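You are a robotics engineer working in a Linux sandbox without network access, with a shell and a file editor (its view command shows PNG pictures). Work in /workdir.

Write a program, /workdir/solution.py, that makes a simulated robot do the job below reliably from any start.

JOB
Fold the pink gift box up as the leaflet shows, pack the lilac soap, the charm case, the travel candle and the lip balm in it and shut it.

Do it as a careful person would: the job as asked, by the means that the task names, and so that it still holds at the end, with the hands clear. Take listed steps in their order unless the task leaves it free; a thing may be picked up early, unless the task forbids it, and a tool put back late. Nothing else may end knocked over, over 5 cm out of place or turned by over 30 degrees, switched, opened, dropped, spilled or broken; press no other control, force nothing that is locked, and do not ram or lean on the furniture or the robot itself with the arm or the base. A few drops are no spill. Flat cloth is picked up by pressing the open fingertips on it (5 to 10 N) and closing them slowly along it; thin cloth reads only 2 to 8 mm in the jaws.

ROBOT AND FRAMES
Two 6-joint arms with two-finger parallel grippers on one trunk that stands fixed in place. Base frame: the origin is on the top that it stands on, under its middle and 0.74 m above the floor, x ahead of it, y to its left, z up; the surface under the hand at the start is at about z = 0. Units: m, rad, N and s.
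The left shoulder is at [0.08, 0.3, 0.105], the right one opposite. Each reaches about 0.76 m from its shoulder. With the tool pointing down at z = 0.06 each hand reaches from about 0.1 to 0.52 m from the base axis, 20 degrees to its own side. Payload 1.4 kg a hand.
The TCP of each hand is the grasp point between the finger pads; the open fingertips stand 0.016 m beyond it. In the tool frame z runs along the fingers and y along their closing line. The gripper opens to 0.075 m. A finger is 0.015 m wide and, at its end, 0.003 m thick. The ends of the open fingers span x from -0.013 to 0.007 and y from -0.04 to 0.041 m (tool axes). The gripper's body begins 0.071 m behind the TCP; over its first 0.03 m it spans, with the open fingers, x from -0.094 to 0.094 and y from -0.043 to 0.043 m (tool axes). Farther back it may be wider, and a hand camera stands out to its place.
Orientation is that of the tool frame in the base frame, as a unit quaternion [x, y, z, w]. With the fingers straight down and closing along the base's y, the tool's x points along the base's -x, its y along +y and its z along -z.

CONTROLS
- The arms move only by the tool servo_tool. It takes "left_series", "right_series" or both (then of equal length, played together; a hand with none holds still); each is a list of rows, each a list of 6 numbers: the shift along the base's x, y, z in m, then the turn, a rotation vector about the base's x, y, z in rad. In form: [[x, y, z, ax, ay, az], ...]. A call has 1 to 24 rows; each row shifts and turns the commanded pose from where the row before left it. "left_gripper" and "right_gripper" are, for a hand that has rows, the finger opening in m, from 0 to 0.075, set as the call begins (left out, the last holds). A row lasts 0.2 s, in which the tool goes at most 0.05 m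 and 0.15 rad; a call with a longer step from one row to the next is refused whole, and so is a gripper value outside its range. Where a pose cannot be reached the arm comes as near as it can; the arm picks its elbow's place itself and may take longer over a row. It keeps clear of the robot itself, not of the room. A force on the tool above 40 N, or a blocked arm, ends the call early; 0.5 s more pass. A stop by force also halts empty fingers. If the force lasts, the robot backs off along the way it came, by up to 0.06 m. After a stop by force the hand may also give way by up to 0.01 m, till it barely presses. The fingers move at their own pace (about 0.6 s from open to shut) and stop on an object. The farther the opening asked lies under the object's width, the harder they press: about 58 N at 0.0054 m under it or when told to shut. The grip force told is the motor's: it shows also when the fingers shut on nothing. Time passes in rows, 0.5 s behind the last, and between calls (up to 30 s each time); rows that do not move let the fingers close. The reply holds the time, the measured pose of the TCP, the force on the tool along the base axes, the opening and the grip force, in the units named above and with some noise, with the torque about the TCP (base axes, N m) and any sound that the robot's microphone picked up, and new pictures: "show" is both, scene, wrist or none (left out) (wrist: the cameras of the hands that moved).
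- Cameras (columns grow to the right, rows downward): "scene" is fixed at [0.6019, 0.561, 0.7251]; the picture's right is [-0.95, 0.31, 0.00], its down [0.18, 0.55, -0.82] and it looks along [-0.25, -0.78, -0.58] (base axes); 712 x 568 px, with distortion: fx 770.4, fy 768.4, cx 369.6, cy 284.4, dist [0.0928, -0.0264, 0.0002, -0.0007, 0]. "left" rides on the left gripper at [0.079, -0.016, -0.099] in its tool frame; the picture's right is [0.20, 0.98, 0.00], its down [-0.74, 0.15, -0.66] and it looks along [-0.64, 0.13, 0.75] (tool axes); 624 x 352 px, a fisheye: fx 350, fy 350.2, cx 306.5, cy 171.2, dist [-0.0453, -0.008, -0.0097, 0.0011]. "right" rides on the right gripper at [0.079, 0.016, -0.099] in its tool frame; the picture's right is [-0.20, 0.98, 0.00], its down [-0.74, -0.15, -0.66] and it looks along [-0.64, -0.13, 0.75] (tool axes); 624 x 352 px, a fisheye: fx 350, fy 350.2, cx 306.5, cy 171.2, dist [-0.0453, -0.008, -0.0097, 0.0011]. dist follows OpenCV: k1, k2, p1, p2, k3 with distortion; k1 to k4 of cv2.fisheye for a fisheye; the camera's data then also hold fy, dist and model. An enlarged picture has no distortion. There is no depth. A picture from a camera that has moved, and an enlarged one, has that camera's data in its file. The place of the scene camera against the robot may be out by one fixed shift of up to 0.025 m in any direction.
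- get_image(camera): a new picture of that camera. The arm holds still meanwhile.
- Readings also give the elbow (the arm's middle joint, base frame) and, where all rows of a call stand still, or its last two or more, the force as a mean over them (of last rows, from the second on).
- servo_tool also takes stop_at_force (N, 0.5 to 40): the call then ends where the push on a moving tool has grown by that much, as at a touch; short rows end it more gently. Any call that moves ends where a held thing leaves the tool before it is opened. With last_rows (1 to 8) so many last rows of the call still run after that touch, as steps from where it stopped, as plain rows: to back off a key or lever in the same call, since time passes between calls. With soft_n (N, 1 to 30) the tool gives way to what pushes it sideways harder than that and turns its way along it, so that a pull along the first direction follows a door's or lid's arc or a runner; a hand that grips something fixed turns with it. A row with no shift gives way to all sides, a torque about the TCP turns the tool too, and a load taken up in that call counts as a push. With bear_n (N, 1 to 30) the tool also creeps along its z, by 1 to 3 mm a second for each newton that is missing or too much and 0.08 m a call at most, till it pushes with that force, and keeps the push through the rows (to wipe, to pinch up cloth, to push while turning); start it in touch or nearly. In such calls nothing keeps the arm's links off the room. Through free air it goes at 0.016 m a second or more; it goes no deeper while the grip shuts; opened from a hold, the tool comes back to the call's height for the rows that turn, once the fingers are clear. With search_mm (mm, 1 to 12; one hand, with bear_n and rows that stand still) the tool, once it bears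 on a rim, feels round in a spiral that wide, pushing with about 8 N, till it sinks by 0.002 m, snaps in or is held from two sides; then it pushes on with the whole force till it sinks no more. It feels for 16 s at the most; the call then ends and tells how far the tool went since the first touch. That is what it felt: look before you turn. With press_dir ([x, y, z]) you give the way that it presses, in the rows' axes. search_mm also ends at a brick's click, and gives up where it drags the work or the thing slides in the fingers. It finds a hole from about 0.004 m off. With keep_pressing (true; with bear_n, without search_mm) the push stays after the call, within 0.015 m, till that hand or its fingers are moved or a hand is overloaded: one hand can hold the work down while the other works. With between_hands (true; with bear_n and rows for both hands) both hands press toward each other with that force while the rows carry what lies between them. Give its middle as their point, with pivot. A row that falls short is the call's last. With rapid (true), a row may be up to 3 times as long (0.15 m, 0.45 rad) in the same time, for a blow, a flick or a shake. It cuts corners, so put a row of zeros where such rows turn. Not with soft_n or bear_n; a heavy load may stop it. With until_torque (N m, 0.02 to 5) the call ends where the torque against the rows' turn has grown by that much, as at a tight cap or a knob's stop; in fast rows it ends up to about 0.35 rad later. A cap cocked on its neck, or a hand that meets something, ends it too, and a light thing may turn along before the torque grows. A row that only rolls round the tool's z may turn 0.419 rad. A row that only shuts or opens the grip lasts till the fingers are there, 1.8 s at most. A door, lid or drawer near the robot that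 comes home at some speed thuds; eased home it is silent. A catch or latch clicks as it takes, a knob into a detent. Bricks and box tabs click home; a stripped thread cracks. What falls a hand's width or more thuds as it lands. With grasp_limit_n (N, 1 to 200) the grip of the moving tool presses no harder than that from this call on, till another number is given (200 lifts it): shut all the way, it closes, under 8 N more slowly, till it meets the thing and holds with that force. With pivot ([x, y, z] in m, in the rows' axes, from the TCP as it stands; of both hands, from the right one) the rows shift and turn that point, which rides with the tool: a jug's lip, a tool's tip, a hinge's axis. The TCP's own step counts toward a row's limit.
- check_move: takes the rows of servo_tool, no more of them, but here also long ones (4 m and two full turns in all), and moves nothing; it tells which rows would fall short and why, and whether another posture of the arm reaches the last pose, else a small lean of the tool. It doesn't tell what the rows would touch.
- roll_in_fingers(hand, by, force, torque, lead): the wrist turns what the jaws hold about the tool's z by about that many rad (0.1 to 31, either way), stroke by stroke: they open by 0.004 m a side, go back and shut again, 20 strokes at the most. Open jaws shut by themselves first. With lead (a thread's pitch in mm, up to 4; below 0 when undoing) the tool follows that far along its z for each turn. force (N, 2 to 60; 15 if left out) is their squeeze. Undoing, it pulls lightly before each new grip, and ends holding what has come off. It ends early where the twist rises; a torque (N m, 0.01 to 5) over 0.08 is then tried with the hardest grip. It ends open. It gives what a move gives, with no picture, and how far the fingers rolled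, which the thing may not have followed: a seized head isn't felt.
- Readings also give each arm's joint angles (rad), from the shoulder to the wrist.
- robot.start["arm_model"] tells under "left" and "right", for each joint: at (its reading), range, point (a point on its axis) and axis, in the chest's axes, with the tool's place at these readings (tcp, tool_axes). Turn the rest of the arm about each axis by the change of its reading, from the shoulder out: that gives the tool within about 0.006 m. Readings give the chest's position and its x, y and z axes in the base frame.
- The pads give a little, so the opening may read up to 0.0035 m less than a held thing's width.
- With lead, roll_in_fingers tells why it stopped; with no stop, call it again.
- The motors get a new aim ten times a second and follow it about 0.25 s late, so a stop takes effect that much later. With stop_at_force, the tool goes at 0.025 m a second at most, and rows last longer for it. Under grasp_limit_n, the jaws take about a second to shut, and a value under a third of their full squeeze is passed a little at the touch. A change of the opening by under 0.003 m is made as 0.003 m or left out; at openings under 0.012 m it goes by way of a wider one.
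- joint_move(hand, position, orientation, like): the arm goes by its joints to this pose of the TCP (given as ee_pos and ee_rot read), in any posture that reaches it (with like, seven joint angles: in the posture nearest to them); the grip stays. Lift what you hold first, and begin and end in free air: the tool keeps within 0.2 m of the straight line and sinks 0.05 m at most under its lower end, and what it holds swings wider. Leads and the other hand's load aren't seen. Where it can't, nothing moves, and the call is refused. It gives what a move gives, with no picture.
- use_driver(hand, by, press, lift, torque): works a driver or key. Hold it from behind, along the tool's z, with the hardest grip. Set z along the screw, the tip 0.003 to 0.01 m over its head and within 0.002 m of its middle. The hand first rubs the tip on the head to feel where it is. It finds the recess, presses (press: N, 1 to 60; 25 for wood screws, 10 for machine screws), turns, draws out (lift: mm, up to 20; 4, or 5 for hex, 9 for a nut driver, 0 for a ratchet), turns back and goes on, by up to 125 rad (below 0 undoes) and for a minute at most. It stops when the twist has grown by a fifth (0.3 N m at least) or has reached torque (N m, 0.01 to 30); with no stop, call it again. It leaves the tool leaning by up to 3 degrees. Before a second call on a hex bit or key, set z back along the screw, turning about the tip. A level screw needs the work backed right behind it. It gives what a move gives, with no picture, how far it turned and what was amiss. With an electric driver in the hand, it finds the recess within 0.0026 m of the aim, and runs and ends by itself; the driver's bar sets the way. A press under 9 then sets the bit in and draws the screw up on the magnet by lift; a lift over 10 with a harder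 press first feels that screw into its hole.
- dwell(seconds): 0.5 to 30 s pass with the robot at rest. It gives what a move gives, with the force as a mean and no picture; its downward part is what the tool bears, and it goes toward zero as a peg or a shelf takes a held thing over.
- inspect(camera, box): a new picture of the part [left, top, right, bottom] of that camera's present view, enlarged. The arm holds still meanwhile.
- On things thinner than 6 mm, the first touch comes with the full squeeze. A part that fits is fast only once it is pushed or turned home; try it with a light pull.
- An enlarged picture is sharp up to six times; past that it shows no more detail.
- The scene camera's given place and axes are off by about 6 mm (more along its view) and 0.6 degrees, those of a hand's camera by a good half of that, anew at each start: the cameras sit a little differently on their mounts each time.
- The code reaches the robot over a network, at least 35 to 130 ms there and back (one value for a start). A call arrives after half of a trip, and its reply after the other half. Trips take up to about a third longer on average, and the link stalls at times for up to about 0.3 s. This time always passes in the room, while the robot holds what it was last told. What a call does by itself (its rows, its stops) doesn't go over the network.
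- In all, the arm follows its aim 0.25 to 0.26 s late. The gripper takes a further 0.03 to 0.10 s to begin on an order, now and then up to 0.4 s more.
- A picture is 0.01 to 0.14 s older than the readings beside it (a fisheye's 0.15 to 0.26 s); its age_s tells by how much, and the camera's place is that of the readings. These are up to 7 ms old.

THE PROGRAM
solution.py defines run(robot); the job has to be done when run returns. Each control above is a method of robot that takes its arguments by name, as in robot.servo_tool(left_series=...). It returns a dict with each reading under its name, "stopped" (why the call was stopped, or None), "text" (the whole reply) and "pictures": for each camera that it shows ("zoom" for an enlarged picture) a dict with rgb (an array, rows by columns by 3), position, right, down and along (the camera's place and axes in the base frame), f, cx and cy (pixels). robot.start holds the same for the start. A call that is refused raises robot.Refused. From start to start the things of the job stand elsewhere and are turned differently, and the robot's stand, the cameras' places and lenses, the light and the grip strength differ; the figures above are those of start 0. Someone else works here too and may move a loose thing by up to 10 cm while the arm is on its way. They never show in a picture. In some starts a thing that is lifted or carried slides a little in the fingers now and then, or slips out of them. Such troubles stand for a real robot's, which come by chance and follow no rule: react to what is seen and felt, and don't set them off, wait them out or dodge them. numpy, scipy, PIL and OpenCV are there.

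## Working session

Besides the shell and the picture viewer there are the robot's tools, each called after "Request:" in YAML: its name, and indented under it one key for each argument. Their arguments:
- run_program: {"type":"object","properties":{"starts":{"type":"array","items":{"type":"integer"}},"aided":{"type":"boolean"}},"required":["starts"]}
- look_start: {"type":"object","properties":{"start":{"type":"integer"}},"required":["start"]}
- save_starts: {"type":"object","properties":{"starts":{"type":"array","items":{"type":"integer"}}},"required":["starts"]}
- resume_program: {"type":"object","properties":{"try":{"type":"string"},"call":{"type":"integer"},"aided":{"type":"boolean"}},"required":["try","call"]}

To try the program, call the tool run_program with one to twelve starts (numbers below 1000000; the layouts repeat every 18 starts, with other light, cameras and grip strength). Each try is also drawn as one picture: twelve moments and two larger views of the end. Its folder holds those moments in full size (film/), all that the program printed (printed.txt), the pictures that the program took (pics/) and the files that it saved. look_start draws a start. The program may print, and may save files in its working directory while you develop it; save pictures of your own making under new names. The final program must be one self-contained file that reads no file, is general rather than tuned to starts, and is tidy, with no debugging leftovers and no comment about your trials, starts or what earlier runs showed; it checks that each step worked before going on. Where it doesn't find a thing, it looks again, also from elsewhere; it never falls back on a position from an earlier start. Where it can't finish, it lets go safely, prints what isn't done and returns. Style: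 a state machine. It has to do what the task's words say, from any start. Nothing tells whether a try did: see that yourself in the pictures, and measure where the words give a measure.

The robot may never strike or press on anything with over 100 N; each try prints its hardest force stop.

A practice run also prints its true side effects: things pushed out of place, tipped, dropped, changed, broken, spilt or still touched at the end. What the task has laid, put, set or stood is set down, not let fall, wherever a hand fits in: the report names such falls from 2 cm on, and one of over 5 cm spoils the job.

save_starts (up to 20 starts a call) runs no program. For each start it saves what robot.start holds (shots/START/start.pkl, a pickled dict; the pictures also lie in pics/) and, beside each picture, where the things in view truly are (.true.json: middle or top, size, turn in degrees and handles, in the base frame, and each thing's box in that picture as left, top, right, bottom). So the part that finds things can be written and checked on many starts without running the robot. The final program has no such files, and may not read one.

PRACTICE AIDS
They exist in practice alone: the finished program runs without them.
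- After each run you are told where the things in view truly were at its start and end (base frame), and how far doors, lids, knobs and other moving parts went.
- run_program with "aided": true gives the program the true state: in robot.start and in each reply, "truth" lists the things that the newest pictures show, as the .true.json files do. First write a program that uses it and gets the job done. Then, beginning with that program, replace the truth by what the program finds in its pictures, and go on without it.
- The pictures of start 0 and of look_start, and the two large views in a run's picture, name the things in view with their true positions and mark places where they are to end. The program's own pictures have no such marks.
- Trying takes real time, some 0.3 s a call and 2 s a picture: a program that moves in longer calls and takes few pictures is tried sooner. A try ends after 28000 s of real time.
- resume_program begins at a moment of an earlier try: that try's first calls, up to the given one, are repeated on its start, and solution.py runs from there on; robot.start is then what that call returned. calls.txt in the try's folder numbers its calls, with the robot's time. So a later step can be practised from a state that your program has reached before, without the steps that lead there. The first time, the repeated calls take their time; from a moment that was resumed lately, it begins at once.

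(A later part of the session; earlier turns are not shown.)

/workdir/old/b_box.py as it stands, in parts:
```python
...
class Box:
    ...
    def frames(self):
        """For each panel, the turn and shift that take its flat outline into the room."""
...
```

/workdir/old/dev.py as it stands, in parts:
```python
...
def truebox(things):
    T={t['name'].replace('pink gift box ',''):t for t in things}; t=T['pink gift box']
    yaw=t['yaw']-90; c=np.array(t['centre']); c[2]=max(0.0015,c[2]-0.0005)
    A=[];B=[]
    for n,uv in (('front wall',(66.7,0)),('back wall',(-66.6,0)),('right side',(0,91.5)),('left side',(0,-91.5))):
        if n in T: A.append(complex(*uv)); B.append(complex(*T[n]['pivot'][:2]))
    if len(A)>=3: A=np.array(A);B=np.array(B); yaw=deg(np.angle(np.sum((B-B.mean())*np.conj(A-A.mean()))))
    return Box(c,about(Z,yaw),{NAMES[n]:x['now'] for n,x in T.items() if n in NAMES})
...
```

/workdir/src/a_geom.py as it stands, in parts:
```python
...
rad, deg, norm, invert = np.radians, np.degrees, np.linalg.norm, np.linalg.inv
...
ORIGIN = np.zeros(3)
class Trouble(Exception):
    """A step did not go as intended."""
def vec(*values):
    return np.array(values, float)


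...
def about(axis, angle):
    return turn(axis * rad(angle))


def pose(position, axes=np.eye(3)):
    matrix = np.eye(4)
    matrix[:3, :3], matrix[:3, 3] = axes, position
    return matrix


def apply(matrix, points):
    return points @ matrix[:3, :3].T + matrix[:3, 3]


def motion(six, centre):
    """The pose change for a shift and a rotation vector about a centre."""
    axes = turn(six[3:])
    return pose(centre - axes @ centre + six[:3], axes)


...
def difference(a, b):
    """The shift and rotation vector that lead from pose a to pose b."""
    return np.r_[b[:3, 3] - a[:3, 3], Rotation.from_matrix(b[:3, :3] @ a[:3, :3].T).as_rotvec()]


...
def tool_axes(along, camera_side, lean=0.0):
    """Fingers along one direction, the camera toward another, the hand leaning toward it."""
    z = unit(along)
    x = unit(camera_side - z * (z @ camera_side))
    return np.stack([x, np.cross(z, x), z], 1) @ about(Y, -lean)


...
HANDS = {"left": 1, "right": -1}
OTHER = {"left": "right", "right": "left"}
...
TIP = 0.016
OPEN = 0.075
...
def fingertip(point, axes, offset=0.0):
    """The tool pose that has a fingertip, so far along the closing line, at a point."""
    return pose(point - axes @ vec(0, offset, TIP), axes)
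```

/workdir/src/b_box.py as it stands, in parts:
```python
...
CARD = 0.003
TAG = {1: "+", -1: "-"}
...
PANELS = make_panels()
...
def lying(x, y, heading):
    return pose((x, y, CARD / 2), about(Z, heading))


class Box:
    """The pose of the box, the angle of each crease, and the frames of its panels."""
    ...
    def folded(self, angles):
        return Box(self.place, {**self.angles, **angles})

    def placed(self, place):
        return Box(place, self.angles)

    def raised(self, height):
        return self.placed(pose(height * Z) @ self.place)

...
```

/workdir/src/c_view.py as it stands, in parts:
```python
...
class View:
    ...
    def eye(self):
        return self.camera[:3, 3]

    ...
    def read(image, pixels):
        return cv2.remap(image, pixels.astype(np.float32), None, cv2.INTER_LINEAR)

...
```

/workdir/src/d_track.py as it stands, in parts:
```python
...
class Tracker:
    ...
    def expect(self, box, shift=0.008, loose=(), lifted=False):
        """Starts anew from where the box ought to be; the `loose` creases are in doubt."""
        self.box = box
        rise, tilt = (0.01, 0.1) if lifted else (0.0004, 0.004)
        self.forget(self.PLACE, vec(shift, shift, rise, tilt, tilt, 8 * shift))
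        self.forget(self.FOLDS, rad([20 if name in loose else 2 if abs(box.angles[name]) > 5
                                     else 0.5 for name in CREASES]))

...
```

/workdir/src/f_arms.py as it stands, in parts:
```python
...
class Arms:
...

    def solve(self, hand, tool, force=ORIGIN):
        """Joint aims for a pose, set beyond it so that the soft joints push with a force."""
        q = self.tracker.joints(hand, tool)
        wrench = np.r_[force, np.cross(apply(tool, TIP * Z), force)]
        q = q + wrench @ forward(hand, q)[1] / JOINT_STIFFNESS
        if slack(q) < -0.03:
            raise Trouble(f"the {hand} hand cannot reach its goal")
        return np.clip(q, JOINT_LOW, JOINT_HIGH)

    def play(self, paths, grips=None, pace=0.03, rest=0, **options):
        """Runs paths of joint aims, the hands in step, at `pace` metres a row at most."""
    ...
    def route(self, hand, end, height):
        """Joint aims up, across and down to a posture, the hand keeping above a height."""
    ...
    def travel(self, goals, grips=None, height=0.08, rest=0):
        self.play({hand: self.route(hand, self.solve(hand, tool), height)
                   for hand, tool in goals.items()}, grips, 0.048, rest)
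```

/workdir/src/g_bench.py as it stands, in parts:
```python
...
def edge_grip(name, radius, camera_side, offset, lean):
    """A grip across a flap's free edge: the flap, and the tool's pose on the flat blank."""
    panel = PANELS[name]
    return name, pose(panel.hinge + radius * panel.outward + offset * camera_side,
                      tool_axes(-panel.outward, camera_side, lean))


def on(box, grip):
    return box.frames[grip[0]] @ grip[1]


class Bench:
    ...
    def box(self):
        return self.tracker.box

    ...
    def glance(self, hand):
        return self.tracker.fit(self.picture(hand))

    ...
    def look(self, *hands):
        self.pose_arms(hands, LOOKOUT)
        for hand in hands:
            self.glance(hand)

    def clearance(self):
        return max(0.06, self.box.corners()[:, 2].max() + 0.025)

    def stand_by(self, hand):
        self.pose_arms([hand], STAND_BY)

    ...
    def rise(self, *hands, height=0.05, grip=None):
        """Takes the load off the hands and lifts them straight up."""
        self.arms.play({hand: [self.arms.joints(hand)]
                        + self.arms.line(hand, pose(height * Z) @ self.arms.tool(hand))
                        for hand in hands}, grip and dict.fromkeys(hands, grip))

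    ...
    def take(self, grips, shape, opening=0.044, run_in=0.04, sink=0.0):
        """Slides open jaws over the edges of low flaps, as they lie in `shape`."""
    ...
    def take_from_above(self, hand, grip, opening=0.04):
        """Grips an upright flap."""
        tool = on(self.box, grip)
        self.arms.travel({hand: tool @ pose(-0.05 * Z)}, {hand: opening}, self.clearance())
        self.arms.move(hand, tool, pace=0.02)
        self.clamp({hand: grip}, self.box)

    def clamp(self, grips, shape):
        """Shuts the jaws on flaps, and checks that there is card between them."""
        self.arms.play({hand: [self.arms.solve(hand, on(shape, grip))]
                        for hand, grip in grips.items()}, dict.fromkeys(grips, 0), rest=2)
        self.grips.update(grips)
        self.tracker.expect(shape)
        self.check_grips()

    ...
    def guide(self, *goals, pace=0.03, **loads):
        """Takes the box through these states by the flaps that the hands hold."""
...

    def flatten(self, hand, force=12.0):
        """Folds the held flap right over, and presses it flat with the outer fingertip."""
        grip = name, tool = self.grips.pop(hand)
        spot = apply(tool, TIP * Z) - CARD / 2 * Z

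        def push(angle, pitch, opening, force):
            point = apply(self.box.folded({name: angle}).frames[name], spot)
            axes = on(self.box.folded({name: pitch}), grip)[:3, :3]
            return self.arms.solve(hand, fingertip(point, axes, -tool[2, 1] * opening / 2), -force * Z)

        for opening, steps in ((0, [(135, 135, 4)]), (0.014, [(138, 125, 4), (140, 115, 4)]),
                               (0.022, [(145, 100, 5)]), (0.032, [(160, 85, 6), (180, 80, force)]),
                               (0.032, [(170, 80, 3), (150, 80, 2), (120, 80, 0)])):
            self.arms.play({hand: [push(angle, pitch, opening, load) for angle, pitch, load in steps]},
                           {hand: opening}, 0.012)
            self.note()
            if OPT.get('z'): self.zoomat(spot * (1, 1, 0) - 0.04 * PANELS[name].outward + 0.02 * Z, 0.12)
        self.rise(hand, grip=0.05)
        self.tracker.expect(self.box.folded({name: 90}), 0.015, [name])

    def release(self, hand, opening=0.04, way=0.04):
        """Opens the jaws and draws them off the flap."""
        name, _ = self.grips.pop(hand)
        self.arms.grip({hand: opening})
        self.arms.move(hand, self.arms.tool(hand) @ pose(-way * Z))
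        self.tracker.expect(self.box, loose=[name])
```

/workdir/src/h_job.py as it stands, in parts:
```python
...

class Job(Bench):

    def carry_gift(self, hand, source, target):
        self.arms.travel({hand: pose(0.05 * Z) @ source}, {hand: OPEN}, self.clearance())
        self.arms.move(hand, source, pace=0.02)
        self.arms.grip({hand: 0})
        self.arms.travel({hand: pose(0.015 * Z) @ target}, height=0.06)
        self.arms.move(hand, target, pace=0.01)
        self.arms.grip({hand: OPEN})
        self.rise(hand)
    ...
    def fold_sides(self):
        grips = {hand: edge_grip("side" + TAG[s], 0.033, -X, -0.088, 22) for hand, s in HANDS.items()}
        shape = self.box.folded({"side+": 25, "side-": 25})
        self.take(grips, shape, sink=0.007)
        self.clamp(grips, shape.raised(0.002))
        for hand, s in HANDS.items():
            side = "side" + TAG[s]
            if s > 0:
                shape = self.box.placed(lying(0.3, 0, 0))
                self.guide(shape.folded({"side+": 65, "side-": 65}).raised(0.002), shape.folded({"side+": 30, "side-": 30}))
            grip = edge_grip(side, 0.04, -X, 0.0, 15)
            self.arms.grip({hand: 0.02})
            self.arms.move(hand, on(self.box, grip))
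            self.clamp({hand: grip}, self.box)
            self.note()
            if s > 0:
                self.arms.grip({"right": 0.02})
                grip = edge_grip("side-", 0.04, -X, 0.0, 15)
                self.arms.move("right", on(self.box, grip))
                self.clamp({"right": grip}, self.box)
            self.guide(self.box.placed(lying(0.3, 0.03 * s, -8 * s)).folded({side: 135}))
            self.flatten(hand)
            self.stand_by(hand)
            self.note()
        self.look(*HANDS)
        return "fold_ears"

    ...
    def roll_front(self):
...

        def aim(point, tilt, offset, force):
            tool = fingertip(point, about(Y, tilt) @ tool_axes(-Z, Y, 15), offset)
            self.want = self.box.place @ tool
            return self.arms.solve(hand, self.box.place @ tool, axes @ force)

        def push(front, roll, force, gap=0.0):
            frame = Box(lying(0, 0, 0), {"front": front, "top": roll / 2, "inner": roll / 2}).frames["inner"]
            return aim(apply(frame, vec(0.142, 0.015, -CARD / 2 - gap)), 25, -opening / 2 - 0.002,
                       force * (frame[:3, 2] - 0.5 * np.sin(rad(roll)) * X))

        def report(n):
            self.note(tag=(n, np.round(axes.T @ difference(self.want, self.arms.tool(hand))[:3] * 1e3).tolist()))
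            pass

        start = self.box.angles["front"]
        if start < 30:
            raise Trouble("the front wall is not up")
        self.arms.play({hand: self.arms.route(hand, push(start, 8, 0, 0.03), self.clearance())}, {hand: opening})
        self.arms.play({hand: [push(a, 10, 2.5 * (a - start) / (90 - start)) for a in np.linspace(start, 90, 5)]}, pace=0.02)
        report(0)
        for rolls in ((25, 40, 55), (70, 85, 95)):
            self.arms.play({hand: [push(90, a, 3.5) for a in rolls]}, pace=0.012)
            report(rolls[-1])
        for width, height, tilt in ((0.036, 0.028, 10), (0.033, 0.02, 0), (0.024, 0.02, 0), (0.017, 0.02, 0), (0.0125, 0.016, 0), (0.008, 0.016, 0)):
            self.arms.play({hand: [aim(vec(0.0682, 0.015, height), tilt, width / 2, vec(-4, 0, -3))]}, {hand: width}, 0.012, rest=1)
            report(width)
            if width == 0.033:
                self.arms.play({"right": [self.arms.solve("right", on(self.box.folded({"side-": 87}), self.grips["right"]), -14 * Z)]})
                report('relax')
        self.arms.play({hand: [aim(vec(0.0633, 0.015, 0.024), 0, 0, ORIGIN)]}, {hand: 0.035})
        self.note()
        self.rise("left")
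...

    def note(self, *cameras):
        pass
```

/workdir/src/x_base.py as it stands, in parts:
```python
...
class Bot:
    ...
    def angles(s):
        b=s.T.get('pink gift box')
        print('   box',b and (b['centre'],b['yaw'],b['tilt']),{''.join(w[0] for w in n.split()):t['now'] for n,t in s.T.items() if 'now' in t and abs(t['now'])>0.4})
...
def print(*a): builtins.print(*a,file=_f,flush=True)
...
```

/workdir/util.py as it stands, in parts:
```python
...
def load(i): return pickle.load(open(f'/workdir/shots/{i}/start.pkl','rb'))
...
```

Request:
resume_program:
  try: "041_start15"
  call: 138
  aided: true

```text
start 15: the program ran to its end; ended at 276 s after 18 calls; force stops 0; side effects: pamper box left side is still touched; picture: runs/043_start15/film.png
truly, at the start (base frame, m): pink gift box middle [0.198, 0.074, 0.002], turned 91.0 degrees; lilac soap middle [0.235, -0.197, 0.013], turned -100.0 degrees; pink gift box inside top [0.197, 0.074, 0.003], turned 91.0 degrees; charm case middle [0.198, -0.108, 0.015], turned -169.0 degrees; travel candle middle [0.369, 0.265, 0.014], turned 104.0 degrees; lip balm middle [0.21, 0.448, 0.012], turned -155.0 degrees; pink gift box right front ear middle [0.286, 0.189, 0.002], turned to -0.0 degrees (shut 90.0, open 0.0); pink gift box inner wall middle [0.336, 0.078, 0.002], turned to 0.0 degrees (shut 90.0, open 0.0); pink gift box right side middle [0.196, 0.187, 0.002], turned to 0.0 degrees (shut 90.0, open 0.0); pink gift box wall top middle [0.311, 0.077, 0.002], turned to -0.0 degrees (shut 90.0, open 0.0); pink gift box front wall middle [0.287, 0.076, 0.002], turned to -0.0 degrees (shut 90.0, open 0.0); pink gift box left front ear middle [0.291, -0.036, 0.002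], turned to -0.0 degrees (shut 90.0, open 0.0); pink gift box right back ear middle [0.108, 0.185, 0.002], turned to 0.0 degrees (shut 90.0, open 0.0); pink gift box left side middle [0.201, -0.039, 0.002], turned to 0.0 degrees (shut 90.0, open 0.0); pink gift box back wall middle [0.11, 0.072, 0.002], turned to -0.0 degrees (shut 90.0, open 0.0); pink gift box left back ear middle [0.113, -0.041, 0.002], turned to 0.0 degrees (shut 90.0, open 0.0)
truly, at the end (base frame, m): pink gift box middle [0.266, 0.045, 0.002], turned 161.0 degrees; lilac soap middle [0.245, -0.428, 0.013], turned -126.0 degrees; pink gift box inside top [0.266, 0.044, 0.003], turned 161.0 degrees; charm case middle [0.269, -0.249, 0.015], turned 176.0 degrees; travel candle middle [0.306, 0.473, 0.014], turned 128.0 degrees; lip balm middle [0.21, 0.448, 0.012], turned -155.0 degrees; pink gift box wall top middle [0.287, 0.105, 0.045], turned to 76.8 degrees (shut 90.0, open 0.0); pink gift box left side middle [0.353, 0.015, 0.023], turned to 89.0 degrees (shut 90.0, open 0.0); pink gift box left back ear middle [0.308, -0.039, 0.023], turned to 83.6 degrees (shut 90.0, open 0.0); pink gift box inner wall middle [0.286, 0.102, 0.025], turned to 102.0 degrees (shut 90.0, open 0.0); pink gift box front wall middle [0.288, 0.108, 0.023], turned to 89.5 degrees (shut 90.0, open 0.0); pink gift box right front ear middle [0.226, 0.127, 0.024], turned to 89.5 degrees (shut 90.0, open 0.0); pink gift box left front ear middle [0.348, 0.083, 0.023], turned to 89.5 degrees (shut 90.0, open 0.0); pink gift box right side middle [0.179, 0.076, 0.023], turned to 88.4 degrees (shut 90.0, open 0.0); pink gift box back wall middle [0.237, -0.038, 0.002], turned to 0.3 degrees (shut 90.0, open 0.0);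 pink gift box left lid wing middle [0.305, -0.153, 0.002], turned to 0.4 degrees (shut 90.0, open 0.0)
truly, parts that move: pink gift box right front ear turns from 90 (shut) to 0 (open) degrees: -0 at the start, -0 to 94.1 on the way, 89.5 at the end; pink gift box inner wall turns from 90 (shut) to 0 (open) degrees: 0 at the start, 0 to 107.2 on the way, 102 at the end; pink gift box right side turns from 90 (shut) to 0 (open) degrees: 0 at the start, 0 to 88.6 on the way, 88.4 at the end; pink gift box wall top turns from 90 (shut) to 0 (open) degrees: -0 at the start, -0 to 84.4 on the way, 76.8 at the end; pink gift box front wall turns from 90 (shut) to 0 (open) degrees: -0 at the start, -0 to 90.6 on the way, 89.5 at the end; pink gift box left front ear turns from 90 (shut) to 0 (open) degrees: -0 at the start, -0 to 90 on the way, 89.5 at the end; pink gift box right back ear turns from 90 (shut) to 0 (open) degrees: 0 at the start, 0 to 83.1 on the way, 83.1 at the end; pink gift box left side turns from 90 (shut) to 0 (open) degrees: 0 at the start, 0 to 89 on the way, 89 at the end
```

```bash
cd /workdir && ./out 170
```

```text
== test call 131 t 255 (267,46,2) h70 fr=38 s+60 fe+56 be+83 s-92 fe-88 be-84
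   133 ('r', [-6.0, -2.0, 8.0]) (267,45,2) h70 fr=91 to=73 in=57 s+87 fe+94 be+83 s-88 fe-90 be-84 | w 33.3 2.1 F [0, 4, 6] [2, 2, 18]
   134 (0.033, [-6.0, -2.0, 6.0]) (267,45,2) h70 fr=90 to=82 in=60 s+88 fe+93 be+83 s-89 fe-90 be-84 | w 33.0 2.1 F [1, 2, 5] [1, 1, 16]
   135 (0.027, [-7.0, -2.0, 1.0]) (267,44,2) h71 fr=88 to=83 in=70 s+88 fe+89 be+83 s-89 fe-89 be-84 | w 27.0 2.1 F [1, 0, 3] [1, 0, 16]
   136 (0.021, [-7.0, -2.0, 0.0]) (267,44,2) h71 fr=88 to=83 in=78 s+88 fe+89 be+83 s-89 fe-89 be-84 | w 23.4 2.1 F [1, -4, 4] [1, 1, 16]
   137 (0.015, [-8.0, -2.0, 4.0]) (266,45,5) h70 nose-3 roll+0 fr=88 to=82 in=79 s+88 fe+89 be+83 s-89 fe-89 be-84 | w 23.4 2.1 F [-1, -7, 9] [1, 2, 18]
   138 (0.008, [-9.0, -2.0, 6.0]) (267,45,5) h70 nose-3 roll-0 fr=88 to=82 in=79 s+88 fe+89 be+83 s-89 fe-89 be-84 | w 23.4 2.1 F [-2, -8, 10] [0, 2, 16]
   139 (0, [-10.0, -2.0, 3.0]) (267,46,5) h70 nose-3 roll-0 fr=88 to=82 in=79 s+88 fe+89 be+83 s-89 fe-89 be-84 | w 23.7 2.1 F [0, -9, 7] [0, 4, 16]
   140 (70, [-10.0, -2.0, 3.0]) (267,46,4) h70 nose-2 roll-0 fr=88 to=84 in=80 s+89 fe+89 be+83 s-89 fe-89 be-84 | w 19.5 2.1 F [0, 0, 6] [-1, 0, 16]
   141 (80, [-8.0, -2.0, 4.0]) (267,46,2) h70 fr=88 to=78 in=90 s+88 fe+90 be+83 s-89 fe-90 be-84 | w 15.9 2.1 F [1, 4, 7] [0, 0, 15]
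   142 (90, [-5.0, -1.0, 5.0]) (267,46,2) h70 fr=90 to=73 in=107 s+88 fe+90 be+83 s-89 fe-90 be-84 | w 8.7 2.1 F [0, 3, 6] [-1, 0, 16]
   143 (98, [-4.0, -0.0, 5.0]) (266,45,2) h71 fr=91 to=78 in=103 s+88 fe+90 be+83 s-89 fe-90 be-84 | w 9.3 2.1 F [0, 10, 8] [-1, -2, 17]
   145  (266,45,2) h71 fr=90 to=77 in=102 s+88 fe+90 be+83 s-89 fe-90 be-84 | w 35.4 2.1 F [3, -1, 1] [0, 0, 16]
   146  (266,45,2) h71 fr=90 to=77 in=102 s+88 fe+90 be+83 s-89 fe-90 be-84 | w 35.4 2.1 F [2, -1, 0] [0, 0, 14]
== END done call 146 t 276 (266,45,2) h71 fr=90 to=77 in=102 s+88 fe+90 be+83 s-89 fe-90 be-84
```

```bash
cd /workdir && python3 - <<'E'
import pickle
for r in ('042','043'):
    L=pickle.load(open(f'runs/{r}_start15/log.pkl','rb'))
    for n,name,k,rep in L['log']:
        if 'lick' in rep.get('text','') or 'ound' in rep.get('text',''): print(r,n,rep['text'])
print([ (n,rep['text']) for n,name,k,rep in L['log'] if n==143][0][1])
print([ list(rep) for n,name,k,rep in L['log'] if n==143])
E
cat runs/043*/printed.txt | tail; grep -il click runs/043*/* 2>/dev/null
```

```text
clock: 272.8
left_ee_pos: [0.27, 0.0996, 0.0272]
left_ee_rot: [0.121, 0.982, 0.001, 0.146]
left_wrist_force: [0.2, 9.7, 7.5]
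left_moment: [-1.51, 0.02, 0.11]
left_grip_width: 0.0093
left_grasp_force: 58.9
left_joint angles: [0.791, 0.073, 0.0, 2.133, 0.703, 1.752, 0.525]
left_elbow: [0.0881, 0.2721, 0.368]
right_ee_pos: [0.3417, -0.0165, 0.0405]
right_ee_rot: [-0.579, 0.774, 0.159, 0.202]
right_wrist_force: [-1.4, -1.5, 17.4]
right_moment: [0.33, -0.05, 0.11]
right_grip_width: 0.0021
right_grasp_force: 59.0
right_joint angles: [0.726, 0.279, 0.0, 1.878, 0.538, 1.293, -0.494]
right_elbow: [0.129, -0.2379, 0.3589]
left joints allow a turn about the tool's z of: [2.793, -1.571]
chest position: [-0.0001, -0.0001, 0.105]
chest axes: [[1.0, 0.0, 0.0003], [0.0, 1.0, 0.0], [-0.0003, 0.0, 1.0]]
[['stopped', 'text', 'clock', 'left_ee_pos', 'left_ee_rot', 'left_wrist_force', 'left_moment', 'left_grip_width', 'left_grasp_force', 'left_joint angles', 'left_elbow', 'right_ee_pos', 'right_ee_rot', 'right_wrist_force', 'right_moment', 'right_grip_width', 'right_grasp_force', 'right_joint angles', 'right_elbow', "left joints allow a turn about the tool's z of", 'chest position', 'chest axes', 'truth']]
```

```bash
cd /workdir
cat > tab.py <<'E'
exec(open('/workdir/dev.py').read())
for r in sys.argv[1:]:
    d=sorted(glob.glob('/workdir/runs/'+r.strip('.')+'*'))[-1]; L=pickle.load(open(d+'/log.pkl','rb')); b=None
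    for n,name,k,rep in L['log']:
        if rep.get('truth'): b=truebox(rep['truth'],b)
        if name=='servo_tool' and b.angles['inner']>60:
            a=b.angles; p=apply(Box(np.eye(4),a).frames['inner'],vec(0.16,0,0))*1e3
            print(r,n,a['front'],a['top'],a['inner'],'tab u %.2f z %.2f'%(p[0],p[2]),'w',rep['left_grip_width'],rep['left_grasp_force'])
E
python3 tab.py 038 041 042 043; tail -3 runs/043*/calls.txt
```

```text
038 142 90.6 44.7 72.1 tab u 22.78 z 27.65 w 0.0276 21.6
038 143 90.6 25.4 108.4 tab u 32.16 z 18.51 w 0.0183 13.6
038 144 89.5 54.8 112.8 tab u 51.90 z 4.41 w 0.0126 3.1
038 145 90.6 55.5 113.4 tab u 52.74 z 3.86 w 0.0129 3.7
038 146 90.3 56.1 114.7 tab u 54.15 z 3.63 w 0.0129 3.4
038 147 90.6 57.8 120.0 tab u 59.33 z 2.93 w 0.0093 7.4
038 148 90.6 58.9 119.6 tab u 59.79 z 2.80 w 0.0093 7.4
038 149 90.6 59.8 119.4 tab u 60.27 z 2.71 w 0.0093 6.8
038 150 90.6 60.3 119.1 tab u 60.40 z 2.66 w 0.009 6.5
038 151 85.6 45.9 93.8 tab u 34.89 z 16.90 w 0.0354 0.7
038 152 73.5 34.5 71.1 tab u 33.25 z 48.29 w 0.0342 0.0
041 139 90.6 74.4 68.1 tab u 33.60 z 9.87 w 0.024 4.9
041 140 90.2 76.4 86.9 tab u 47.65 z 2.75 w 0.0153 3.9
041 141 90.2 76.2 86.9 tab u 47.51 z 2.81 w 0.0153 5.2
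041 142 89.5 69.2 105.9 tab u 56.73 z 2.03 w 0.0111 3.5
041 143 89.6 69.3 105.5 tab u 56.49 z 2.02 w 0.0114 3.7
041 144 90.0 70.0 110.0 tab u 60.40 z 1.69 w 0.009 23.9
041 145 87.0 61.4 88.4 tab u 39.37 z 9.97 w 0.0351 0.3
042 135 87.7 84.1 66.4 tab u 38.82 z 6.87 w 0.0273 1.5
042 136 89.3 85.0 64.4 tab u 37.91 z 6.41 w 0.0273 2.3
042 137 89.1 83.6 70.3 tab u 40.94 z 5.00 w 0.0273 1.9
042 138 89.4 82.5 81.5 tab u 48.06 z 2.16 w 0.0192 12.4
042 140 88.8 72.7 96.7 tab u 52.33 z 2.44 w 0.0165 2.4
042 141 89.0 73.3 98.6 tab u 54.17 z 1.98 w 0.0144 6.0
042 142 89.0 73.3 98.6 tab u 54.17 z 1.98 w 0.0144 6.0
042 144 90.0 70.2 110.0 tab u 60.55 z 1.67 w 0.0087 36.2
042 146 90.0 70.2 110.0 tab u 60.55 z 1.67 w 0.0087 36.8
042 148 89.2 70.7 102.0 tab u 54.87 z 2.13 w 0.0141 2.7
042 149 89.7 70.5 107.5 tab u 58.87 z 1.70 w 0.0102 7.6
042 150 90.0 70.5 109.5 tab u 60.38 z 1.64 w 0.0093 6.9
042 151 89.9 71.2 108.9 tab u 60.44 z 1.57 w 0.0093 10.4
042 152 89.8 73.7 106.5 tab u 60.43 z 1.30 w 0.0093 11.8
043 134 90.4 81.5 60.1 tab u 32.92 z 9.59 w 0.033 1.9
043 135 87.8 83.2 69.5 tab u 40.26 z 6.07 w 0.027 2.2
043 136 88.0 82.8 78.3 tab u 46.03 z 3.31 w 0.0234 23.0
043 137 87.9 82.5 78.6 tab u 46.04 z 3.38 w 0.0234 58.2
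043 138 87.9 82.1 78.9 tab u 45.98 z 3.46 w 0.0234 59.6
043 139 87.9 81.9 79.0 tab u 45.91 z 3.51 w 0.0237 58.8
043 140 88.3 84.4 80.1 tab u 48.44 z 2.18 w 0.0195 52.7
043 141 88.5 78.4 89.6 tab u 51.12 z 2.11 w 0.0159 51.6
043 142 89.8 73.1 107.2 tab u 60.52 z 1.37 w 0.0087 58.6
043 143 90.6 77.6 102.9 tab u 60.53 z 0.78 w 0.0093 58.9
043 145 89.5 76.8 102.0 tab u 59.27 z 1.00 w 0.0354 0.0
043 146 89.5 76.8 102.0 tab u 59.27 z 1.00 w 0.0354 0.0
154 275.5 s servo_tool
155 275.6 s get_image
156 275.8 s inspect
```

```bash
cd /workdir
python3 - <<'E'
s=open('src/f_arms.py').read()
s=s.replace('''    def solve(self, hand, tool, force=ORIGIN):''','''    def solve(self, hand, tool, force=ORIGIN, torque=ORIGIN):''')
s=s.replace("np.cross(apply(tool, TIP * Z), force)]","np.cross(apply(tool, TIP * Z), force) + torque]")
open('src/f_arms.py','w').write(s)
s=open('src/h_job.py').read()
i=s.index("        for width, height, tilt in ((0.036"); j=s.index("    def note(self")
s=s[:i]+'''        for width, height, tilt in ((0.036, 0.028, 10), (0.033, 0.02, 4), (0.029, 0.012, 4), (0.02, 0.008, 4), (0.012, 0.008, 4), (0.006, 0.008, 0)):
            self.arms.play({hand: [aim(vec(0.0682, 0.015, height), tilt, width / 2, vec(-4, 0, -3))]}, {hand: width}, 0.012, rest=1)
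            report(width)
            if width == 0.033:
                self.arms.play({"right": [self.arms.solve("right", on(self.box.folded({"side-": 89}), self.grips["right"]), -14 * Z)]})
                report('relax')
        for width, tilt in ((0.006, -3), (0.012, -10)):
            self.arms.play({hand: [aim(vec(0.0585, 0.015, 0.008), tilt, -width / 2, vec(-3, 0, -7), -0.7 * Y)]}, {hand: width}, 0.012, rest=1)
            report(width)
        self.arms.play({hand: [aim(vec(0.0633, 0.015, 0.016), 0, 0, ORIGIN)]}, {hand: 0.035})
        self.note()
        self.rise("left")
        self.note()
        self.glance("left")
        return "fold_tuck"

    def fold_tuck(self):
        self.release("right")
        self.look("right")
        self.take_from_above("left", FRONT_GRIP)
        flat = self.box.placed(lying(0.28, 0.15, 90))
        tipped = flat.placed(flat.place @ motion(vec(0, 0, 0, 0, rad(6), 0), 0.068 * X))
        self.guide(flat.raised(0.003), tipped)
        self.glance("right")
        self.note()
        self.take({"right": TUCK_GRIP}, self.box.folded({"tuck": 20}))
        self.guide(flat)
        self.clamp({"right": TUCK_GRIP}, flat.folded({"tuck": 25, "back": 4}))
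        self.note()
        self.release("left")
        self.look("left")
        self.guide(self.box.folded({"tuck": 95, "back": 0, "lid": 0}))
        self.note()
        self.guide(self.box.placed(lying(0.15, 0, 180)).folded({"tuck": 80}))
        self.note()
        self.guide(self.box.folded({"tuck": 60, "lid": 36}), right=("base", -1))
        self.note()
        self.guide(self.box.folded({"tuck": 52, "lid": 18}))
        self.release("right")
        self.look(*HANDS)
        return "fold_wings"

    def fold_wings(self):
        for hand, s in HANDS.items():
            name = "wing" + TAG[-s]
            grips = {hand: edge_grip(name, 0.028, X, -0.015, 10)}
            shape = self.box.folded({name: 25})
            self.stand_by(OTHER[hand])
            self.take(grips, shape)
            self.clamp(grips, shape)
            self.note()
            self.guide(self.box.folded({name: 130}))
            self.note()
            self.guide(self.box.folded({name: 75}))
            self.release(hand)
            self.look(*HANDS)
        return "crease_wings"

    def crease_wings(self):
        for hand, s in HANDS.items():
            name = "wing" + TAG[-s]
            panel = PANELS[name]
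            spot = panel.hinge - 0.045 * panel.outward - 0.008 * X + CARD / 2 * Z

            def tool(box, width, tilt=18):
                axes = about(panel.axis, tilt) @ tool_axes(-Z, X, 15)
                return box.frames["lid"] @ fingertip(spot, axes, -np.sign(axes[:, 1] @ panel.outward) * width / 2)

            flat = self.box.folded({"lid": 0, "back": 0})
            self.stand_by(OTHER[hand])
            self.arms.travel({hand: tool(self.box, OPEN) @ pose(-0.04 * Z)}, {hand: OPEN}, self.clearance())
            self.arms.play({hand: [self.arms.solve(hand, tool(self.box, OPEN)), self.arms.solve(hand, tool(flat, OPEN), -12 * Z)]}, pace=0.015)
            self.note()
            for width, tilt in ((0.06, 18), (0.045, 18), (0.03, 18), (0.018, 8)):
                self.arms.play({hand: [self.arms.solve(hand, tool(flat, width, tilt), -12 * Z)]}, {hand: width})
                self.note(tag=width)
            self.arms.play({hand: [self.arms.solve(hand, pose(0.01 * Z) @ tool(flat, 0.018, 8))]}, {hand: OPEN})
            self.rise(hand, height=0.06)
            self.note()
            self.look(*HANDS)
        return "pack"

    def pack(self):
        return "done"

'''+s[j:]
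s=s.replace('''        def aim(point, tilt, offset, force):''','''        def aim(point, tilt, offset, force, torque=ORIGIN):''').replace("self.box.place @ tool, axes @ force)","self.box.place @ tool, axes @ force, axes @ torque)")
s=s.replace('''class Job(Bench):
''','''FRONT_GRIP = "base", fingertip(vec(0.0634, 0, 0.014), tool_axes(-Z, Y, 15))
TUCK_GRIP = edge_grip("tuck", 0.028, Y, 0, 20)


class Job(Bench):
''')
s=s.replace('''            self.flatten(hand)
''','''            self.guide(self.box.folded({side: 72}))
            self.release(hand)
''')
open('src/h_job.py','w').write(s)
s=open('src/g_bench.py').read()
i=s.index("    def flatten("); j=s.index("    def release(")
open('src/g_bench.py','w').write(s[:i]+s[j:])
E
sed -i 's/G\[.Dev.\].glance=lambda s,h:1.0;/G["Dev"].glance=lambda s,h:1.0;/' dry.py; ./mkdev from=039:roll_front && python3 dry.py
```

```text
resume 039_start15 call 130
== roll_front call 131 t 0 (267,46,2) h70 fr=38 s+60 fe+56 be+83 s-92 fe-88 be-84
   warn [] {('body', 'motor'): 0.023, ('body', 'body'): 0.011}
   warn [] {('body', 'body'): 0.01}
   warn [] {('body', 'body'): 0.007}
   warn [] {('body', 'body'): 0.009}
   warn [] {('body', 'body'): 0.012}
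   warn [] {('body', 'body'): 0.007}
   warn [] {('body', 'body'): 0.005}
   warn [] {('body', 'motor'): 0.023, ('body', 'body'): -0.005}
   warn [] {('body', 'body'): 0.006}
   warn ['rise'] {('body', 'body'): 0.02}
== fold_tuck call 146 t 18 (267,46,2) h70 fr=38 s+60 fe+56 be+83 s-92 fe-88 be-84
   warn ['look', 'pose_arms'] {('body', 'body'): 0.021}
~~~~~^^
  File "/workdir/solution.py", line 915, in fold_tuck
    self.guide(self.box.folded({"tuck": 52, "lid": 18}))
    ~~~~~~~~~~^^^^^^^^^^^^^^^^^^^^^^^^^^^^^^^^^^^^^^^^^^
  File "/workdir/solution.py", line 720, in guide
    self.arms.play({hand: [self.arms.solve(hand, on(box, grip),
                           ~~~~~~~~~~~~~~~^^^^^^^^^^^^^^^^^^^^^
                                           loads[hand][1] * box.frames[loads[hand][0]][:3, 2])
                                           ^^^^^^^^^^^^^^^^^^^^^^^^^^^^^^^^^^^^^^^^^^^^^^^^^^^
  File "/workdir/solution.py", line 517, in solve
    raise Trouble(f"the {hand} hand cannot reach its goal")
Trouble: the right hand cannot reach its goal

== END fold_tuck call 164 t 52 (267,46,2) h70 fr=38 s+60 fe+56 be+83 s-92 fe-88 be-84
```

```bash
cd /workdir && python3 - <<'E'
s=open('src/h_job.py').read()
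s=s.replace('{"tuck": 52, "lid": 18}','{"tuck": 70, "lid": 18}').replace('.folded({"tuck": 80}))','.folded({"tuck": 85}))')
s=s.replace("0.142, 0.015,","0.142, 0.025,").replace("0.0682, 0.015,","0.0682, 0.025,").replace("0.0585, 0.015,","0.0585, 0.025,").replace("0.0633, 0.015,","0.0633, 0.025,")
s=s.replace('''        self.rise("left")
        self.note()
''','''        self.rise("left")
        self.note()
        self.tracker.expect(self.box.folded({"front": 90, "top": 85, "inner": 95, "side+": 89, "side-": 89, "front ear+": 90, "front ear-": 90}))
''')
open('src/h_job.py','w').write(s)
E
./mkdev from=039:roll_front && python3 dry.py
```

```text
resume 039_start15 call 130
== roll_front call 131 t 0 (267,46,2) h70 fr=38 s+60 fe+56 be+83 s-92 fe-88 be-84
   warn [] {('body', 'body'): 0.012}
   warn [] {('body', 'body'): 0.013}
   warn [] {('body', 'body'): 0.01}
   warn [] {('body', 'body'): 0.011}
   warn [] {('body', 'body'): 0.015}
   warn [] {('body', 'body'): 0.009}
   warn [] {('body', 'body'): 0.009}
   warn [] {('body', 'body'): -0.001}
   warn [] {('body', 'body'): 0.009}
   warn ['rise'] {('body', 'body'): 0.021}
== fold_tuck call 146 t 18 (267,46,2) h70 fr=38 s+60 fe+56 be+83 s-92 fe-88 be-84
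== fold_wings call 169 t 61 (267,46,2) h70 fr=38 s+60 fe+56 be+83 s-92 fe-88 be-84
   warn ['guide'] {('tight', 'right'): array([ 0.96,  0.76,  1.26,  1.53, -0.74,  1.12])}
== crease_wings call 187 t 106 (267,46,2) h70 fr=38 s+60 fe+56 be+83 s-92 fe-88 be-84
== pack call 207 t 146 (267,46,2) h70 fr=38 s+60 fe+56 be+83 s-92 fe-88 be-84
== END done call 207 t 146 (267,46,2) h70 fr=38 s+60 fe+56 be+83 s-92 fe-88 be-84
```

Request:
resume_program:
  try: "039_start15"
  call: 130
  aided: true

```text
start 15: the program ran to its end; ended at 266 s after 20 calls; force stops 1, the hardest at 40 N; side effects: pamper box is still touched; pamper box front is still touched; pamper box inner is still touched; pamper box does not stay where it was left; picture: runs/044_start15/film.png
truly, at the start (base frame, m): pink gift box middle [0.198, 0.074, 0.002], turned 91.0 degrees; lilac soap middle [0.235, -0.197, 0.013], turned -100.0 degrees; pink gift box inside top [0.197, 0.074, 0.003], turned 91.0 degrees; charm case middle [0.198, -0.108, 0.015], turned -169.0 degrees; travel candle middle [0.369, 0.265, 0.014], turned 104.0 degrees; lip balm middle [0.21, 0.448, 0.012], turned -155.0 degrees; pink gift box right front ear middle [0.286, 0.189, 0.002], turned to -0.0 degrees (shut 90.0, open 0.0); pink gift box inner wall middle [0.336, 0.078, 0.002], turned to 0.0 degrees (shut 90.0, open 0.0); pink gift box right side middle [0.196, 0.187, 0.002], turned to 0.0 degrees (shut 90.0, open 0.0); pink gift box wall top middle [0.311, 0.077, 0.002], turned to -0.0 degrees (shut 90.0, open 0.0); pink gift box front wall middle [0.287, 0.076, 0.002], turned to -0.0 degrees (shut 90.0, open 0.0); pink gift box left front ear middle [0.291, -0.036, 0.002], turned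 to -0.0 degrees (shut 90.0, open 0.0); pink gift box right back ear middle [0.108, 0.185, 0.002], turned to 0.0 degrees (shut 90.0, open 0.0); pink gift box left side middle [0.201, -0.039, 0.002], turned to 0.0 degrees (shut 90.0, open 0.0); pink gift box back wall middle [0.11, 0.072, 0.002], turned to -0.0 degrees (shut 90.0, open 0.0); pink gift box left back ear middle [0.113, -0.041, 0.002], turned to 0.0 degrees (shut 90.0, open 0.0)
truly, at the end (base frame, m): pink gift box middle [0.251, 0.052, 0.017], turned 157.0 degrees; lilac soap middle [0.245, -0.428, 0.013], turned -126.0 degrees; pink gift box inside top [0.25, 0.05, 0.018], turned 157.0 degrees; charm case middle [0.268, -0.248, 0.015], turned 176.0 degrees; travel candle middle [0.306, 0.473, 0.014], turned 128.0 degrees; lip balm middle [0.21, 0.448, 0.012], turned -155.0 degrees; pink gift box inner wall middle [0.275, 0.095, 0.056], turned to 106.5 degrees (shut 90.0, open 0.0); pink gift box wall top middle [0.283, 0.111, 0.066], turned to 24.5 degrees (shut 90.0, open 0.0); pink gift box front wall middle [0.281, 0.112, 0.041], turned to 84.5 degrees (shut 90.0, open 0.0); pink gift box left side middle [0.337, 0.013, 0.026], turned to 86.5 degrees (shut 90.0, open 0.0); pink gift box left back ear middle [0.289, -0.038, 0.027], turned to 83.3 degrees (shut 90.0, open 0.0); pink gift box right front ear middle [0.219, 0.134, 0.051], turned to 88.9 degrees (shut 90.0, open 0.0); pink gift box right side middle [0.169, 0.086, 0.05], turned to 86.6 degrees (shut 90.0, open 0.0); pink gift box left front ear middle [0.339, 0.082, 0.034], turned to 88.8 degrees (shut 90.0, open 0.0); pink gift box back wall middle [0.215, -0.029, 0.014], turned to 3.4 degrees (shut 90.0, open 0.0); pink gift box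 right back ear middle [0.164, 0.016, 0.045], turned to 82.9 degrees (shut 90.0, open 0.0)
truly, parts that move: pink gift box right front ear turns from 90 (shut) to 0 (open) degrees: -0 at the start, -0 to 125.4 on the way, 88.9 at the end; pink gift box inner wall turns from 90 (shut) to 0 (open) degrees: 0 at the start, 0 to 130.5 on the way, 106.5 at the end; pink gift box right side turns from 90 (shut) to 0 (open) degrees: 0 at the start, 0 to 92.4 on the way, 86.6 at the end; pink gift box wall top turns from 90 (shut) to 0 (open) degrees: -0 at the start, -3.6 to 67.6 on the way, 24.5 at the end; pink gift box front wall turns from 90 (shut) to 0 (open) degrees: -0 at the start, -0 to 91.5 on the way, 84.5 at the end; pink gift box left front ear turns from 90 (shut) to 0 (open) degrees: -0 at the start, -0 to 110.3 on the way, 88.8 at the end; pink gift box right back ear turns from 90 (shut) to 0 (open) degrees: 0 at the start, 0 to 83.1 on the way, 82.9 at the end; pink gift box left side turns from 90 (shut) to 0 (open) degrees: 0 at the start, 0 to 92.2 on the way, 86.5 at the end
```

```bash
cd /workdir && ./out 170
```

```text
== roll_front call 131 t 245 (267,46,2) h70 fr=38 s+60 fe+56 be+83 s-92 fe-88 be-84
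   133 (0, [-0.0, -0.0, -3.0]) (267,46,2) h70 fr=90 to=5 in=3 s+59 fe+91 be+83 s-92 fe-90 be-84 | w 36.9 2.1 F [3, 3, 0] [0, 1, 16]
   134 (55, [3.0, 0.0, 1.0]) (267,46,2) h70 fr=91 to=31 in=12 s+61 fe+103 be+83 s-92 fe-90 be-84 | w 36.9 2.1 F [2, 6, 6] [-1, 0, 17]
   135 (95, [3.0, 0.0, 9.0]) (267,45,2) h70 fr=91 to=58 in=12 s+71 fe+118 be+83 s-92 fe-90 be-84 | w 36.9 2.1 F [0, 6, 9] [1, 0, 17]
   136 (0.036, [0.0, -1.0, 15.0]) (267,45,2) h70 fr=91 to=68 in=22 s+84 fe+125 be+83 s-92 fe-90 be-84 | w 36.6 2.1 F [2, 8, 12] [0, -1, 17]
   137 (0.033, [-6.0, -3.0, 21.0]) (267,45,2) h70 fr=90 to=68 in=34 s+92 fe+123 be+83 s-92 fe-90 be-84 | w 34.2 2.1 F [-1, 8, 16] [0, -2, 16]
   138 ('relax', [-6.0, -3.0, 20.0]) (267,45,2) h70 fr=90 to=68 in=35 s+92 fe+123 be+83 s-90 fe-90 be-84 | w 34.2 2.1 F [-2, 7, 16] [-3, 2, 15]
   139 (0.029, [-8.0, -3.0, 27.0]) (267,45,2) h70 fr=91 to=67 in=36 s+92 fe+122 be+83 s-90 fe-91 be-84 | w 33.0 2.1 F [-2, 9, 22] [-1, 0, 15]
   140 (0.02, [-9.0, -3.0, 30.0]) (267,45,2) h70 fr=92 to=40 in=72 s+92 fe+118 be+83 s-90 fe-110 be-84 | w 26.1 2.1 F [-2, 9, 23] [-1, 0, 15]
   141 (0.012, [-10.0, -3.0, 30.0]) (267,45,2) h70 fr=91 to=4 in=117 s+92 fe+107 be+83 s-90 fe-102 be-84 | w 19.5 2.1 F [-2, 8, 23] [-3, -1, 15]
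   142 (0.006, [-11.0, -3.0, 29.0]) (267,45,2) h70 fr=91 to=-4 in=127 s+92 fe+104 be+83 s-90 fe-99 be-84 | w 17.7 2.1 F [-3, 9, 24] [-3, 1, 16]
   143 (0.006, [-7.0, -2.0, 29.0]) (267,45,2) h70 fr=91 in=125 s+92 fe+102 be+83 s-90 fe-99 be-84 | w 17.7 2.1 F [-3, 7, 28] [-2, 0, 16]
   144 (0.012, [-10.0, -2.0, 28.0]) (267,45,2) h70 fr=91 to=8 in=121 s+92 fe+101 be+83 s-90 fe-98 be-84 | w 18.3 2.1 F [-5, 4, 27] [-2, 0, 16]
   145  (268,45,2) h70 fr=85 to=33 in=104 s+88 fe+89 be+83 s-90 fe-89 be-84 | w 35.1 2.1 F [0, -4, 0] [-2, 0, 15]
   146  (257,55,19) h70 nose+2 roll+9 fr=87 in=130 ba=3 s+87 fe+89 be+83 s-92 fe-90 be-84 | w 32.7 2.4 F [1, -2, -10] [1, 1, 13]
== fold_tuck call 147 t 264 (257,55,19) h70 nose+2 roll+9 fr=87 in=130 ba=3 s+87 fe+89 be+83 s-92 fe-90 be-84
Traceback (most recent call last):
  File "solution.py", line 896, in fold_tuck
    self.release("right")
    ~~~~~~~~~~~~^^^^^^^^^
  File "solution.py", line 730, in release
    self.arms.grip({hand: opening})
    ~~~~~~~~~~~~~~^^^^^^^^^^^^^^^^^
  File "solution.py", line 567, in grip
    self.play({hand: [self.aim[hand]] for hand in grips}, grips)
    ~~~~~~~~~^^^^^^^^^^^^^^^^^^^^^^^^^^^^^^^^^^^^^^^^^^^^^^^^^^^
  File "solution.py", line 542, in play
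    raise Trouble(reason)
<run_path>.Trouble: stopped in row 1 (right hand): the force on the tool passed its limit at 40 N (the readings are from after the stop); the commanded pose is now the me

== END fold_tuck call 148 t 266 (252,52,23) h66 nose+2 roll+12 fr=84 to=23 in=110 ba=4 s+88 fe+89 be+83 s-88 fe-89 be-83 w-3
```

```bash
cd /workdir && python3 - <<'E'
s=open('src/h_job.py').read()
i=s.index("        def push(front, roll"); j=s.index("        for width, tilt in ((0.006, -3)")
s=s[:i]+'''        def push(front, roll, force, gap=0.0):
            top = min(68, max(roll / 2, roll - 12))
            frame = Box(lying(0, 0, 0), {"front": front, "top": top, "inner": roll - top}).frames["inner"]
            return aim(apply(frame, vec(0.142, 0.025, -CARD / 2 - gap)), np.interp(roll, (50, 125), (25, 4)), -opening / 2 - 0.002,
                       force * frame[:3, 2] - np.interp(roll, (30, 125), (0, 6)) * X)

        def report(n):
            self.note(tag=(n, np.round(axes.T @ difference(self.want, self.arms.tool(hand))[:3] * 1e3).tolist()))
            pass

        start = self.box.angles["front"]
        if start < 30:
            raise Trouble("the front wall is not up")
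        self.arms.play({hand: self.arms.route(hand, push(start, 8, 0, 0.03), self.clearance())}, {hand: opening})
        self.arms.play({hand: [push(a, 10, 2.5 * (a - start) / (90 - start)) for a in np.linspace(start, 90, 5)]}, pace=0.02)
        report(0)
        for rolls, force in (((25, 40, 55), 5), ((70, 88), 7), ((78,), 2), ((95,), 7), ((85,), 2), ((105, 125), 7)):
            self.arms.play({hand: [push(90, a, force) for a in rolls]}, pace=0.012)
            report(rolls[-1])
        self.arms.play({"right": [self.arms.solve("right", on(self.box.folded({"side-": 89}), self.grips["right"]), -14 * Z)]})
        report('relax')
        for width, height, tilt in ((0.029, 0.012, 4), (0.02, 0.008, 4), (0.012, 0.008, 4), (0.006, 0.008, 0)):
            self.arms.play({hand: [aim(vec(0.0682, 0.025, height), tilt, width / 2, vec(-4, 0, -3))]}, {hand: width}, 0.012, rest=1)
            report(width)
'''+s[j:]
open('src/h_job.py','w').write(s)
E
./mkdev from=039:roll_front last=fold_tuck
```

```text
resume 039_start15 call 130
```

Request:
resume_program:
  try: "039_start15"
  call: 130
  aided: true

```text
start 15: the program ran to its end; ended at 271 s after 23 calls; force stops 0; side effects: pamper box inner is still touched; pamper box left side is still touched; picture: runs/045_start15/film.png
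truly, at the start (base frame, m): pink gift box middle [0.198, 0.074, 0.002], turned 91.0 degrees; lilac soap middle [0.235, -0.197, 0.013], turned -100.0 degrees; pink gift box inside top [0.197, 0.074, 0.003], turned 91.0 degrees; charm case middle [0.198, -0.108, 0.015], turned -169.0 degrees; travel candle middle [0.369, 0.265, 0.014], turned 104.0 degrees; lip balm middle [0.21, 0.448, 0.012], turned -155.0 degrees; pink gift box right front ear middle [0.286, 0.189, 0.002], turned to -0.0 degrees (shut 90.0, open 0.0); pink gift box inner wall middle [0.336, 0.078, 0.002], turned to 0.0 degrees (shut 90.0, open 0.0); pink gift box right side middle [0.196, 0.187, 0.002], turned to 0.0 degrees (shut 90.0, open 0.0); pink gift box wall top middle [0.311, 0.077, 0.002], turned to -0.0 degrees (shut 90.0, open 0.0); pink gift box front wall middle [0.287, 0.076, 0.002], turned to -0.0 degrees (shut 90.0, open 0.0); pink gift box left front ear middle [0.291, -0.036, 0.002], turned to -0.0 degrees (shut 90.0, open 0.0); pink gift box right back ear middle [0.108, 0.185, 0.002], turned to 0.0 degrees (shut 90.0, open 0.0); pink gift box left side middle [0.201, -0.039, 0.002], turned to 0.0 degrees (shut 90.0, open 0.0); pink gift box back wall middle [0.11, 0.072, 0.002], turned to -0.0 degrees (shut 90.0, open 0.0); pink gift box left back ear middle [0.113, -0.041, 0.002], turned to 0.0 degrees (shut 90.0, open 0.0)
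truly, at the end (base frame, m): pink gift box middle [0.267, 0.045, 0.002], turned 160.0 degrees; lilac soap middle [0.245, -0.428, 0.013], turned -126.0 degrees; pink gift box inside top [0.266, 0.043, 0.003], turned 160.0 degrees; charm case middle [0.269, -0.248, 0.015], turned 176.0 degrees; travel candle middle [0.306, 0.473, 0.014], turned 128.0 degrees; lip balm middle [0.21, 0.448, 0.012], turned -155.0 degrees; pink gift box inner wall middle [0.286, 0.097, 0.05], turned to 42.6 degrees (shut 90.0, open 0.0); pink gift box left side middle [0.353, 0.014, 0.023], turned to 89.1 degrees (shut 90.0, open 0.0); pink gift box left back ear middle [0.308, -0.04, 0.023], turned to 83.5 degrees (shut 90.0, open 0.0); pink gift box wall top middle [0.294, 0.119, 0.045], turned to 59.1 degrees (shut 90.0, open 0.0); pink gift box front wall middle [0.292, 0.115, 0.022], turned to 70.4 degrees (shut 90.0, open 0.0); pink gift box right front ear middle [0.225, 0.129, 0.027], turned to 85.6 degrees (shut 90.0, open 0.0); pink gift box right side middle [0.178, 0.077, 0.023], turned to 82.0 degrees (shut 90.0, open 0.0); pink gift box left front ear middle [0.349, 0.084, 0.023], turned to 88.1 degrees (shut 90.0, open 0.0); pink gift box back wall middle [0.237, -0.038, 0.002], turned to 0.4 degrees (shut 90.0, open 0.0); pink gift box right back ear middle [0.178, 0.006, 0.026], turned to 83.0 degrees (shut 90.0, open 0.0)
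truly, parts that move: pink gift box right front ear turns from 90 (shut) to 0 (open) degrees: -0 at the start, -0 to 120.8 on the way, 85.6 at the end; pink gift box inner wall turns from 90 (shut) to 0 (open) degrees: 0 at the start, 0 to 77.5 on the way, 42.6 at the end; pink gift box right side turns from 90 (shut) to 0 (open) degrees: 0 at the start, 0 to 90.2 on the way, 82 at the end; pink gift box wall top turns from 90 (shut) to 0 (open) degrees: -0 at the start, -0 to 96.6 on the way, 59.1 at the end; pink gift box front wall turns from 90 (shut) to 0 (open) degrees: -0 at the start, -0 to 90.8 on the way, 70.4 at the end; pink gift box left front ear turns from 90 (shut) to 0 (open) degrees: -0 at the start, -0 to 92.7 on the way, 88.1 at the end; pink gift box right back ear turns from 90 (shut) to 0 (open) degrees: 0 at the start, 0 to 83.1 on the way, 83 at the end; pink gift box left side turns from 90 (shut) to 0 (open) degrees: 0 at the start, 0 to 92.1 on the way, 89.1 at the end
```

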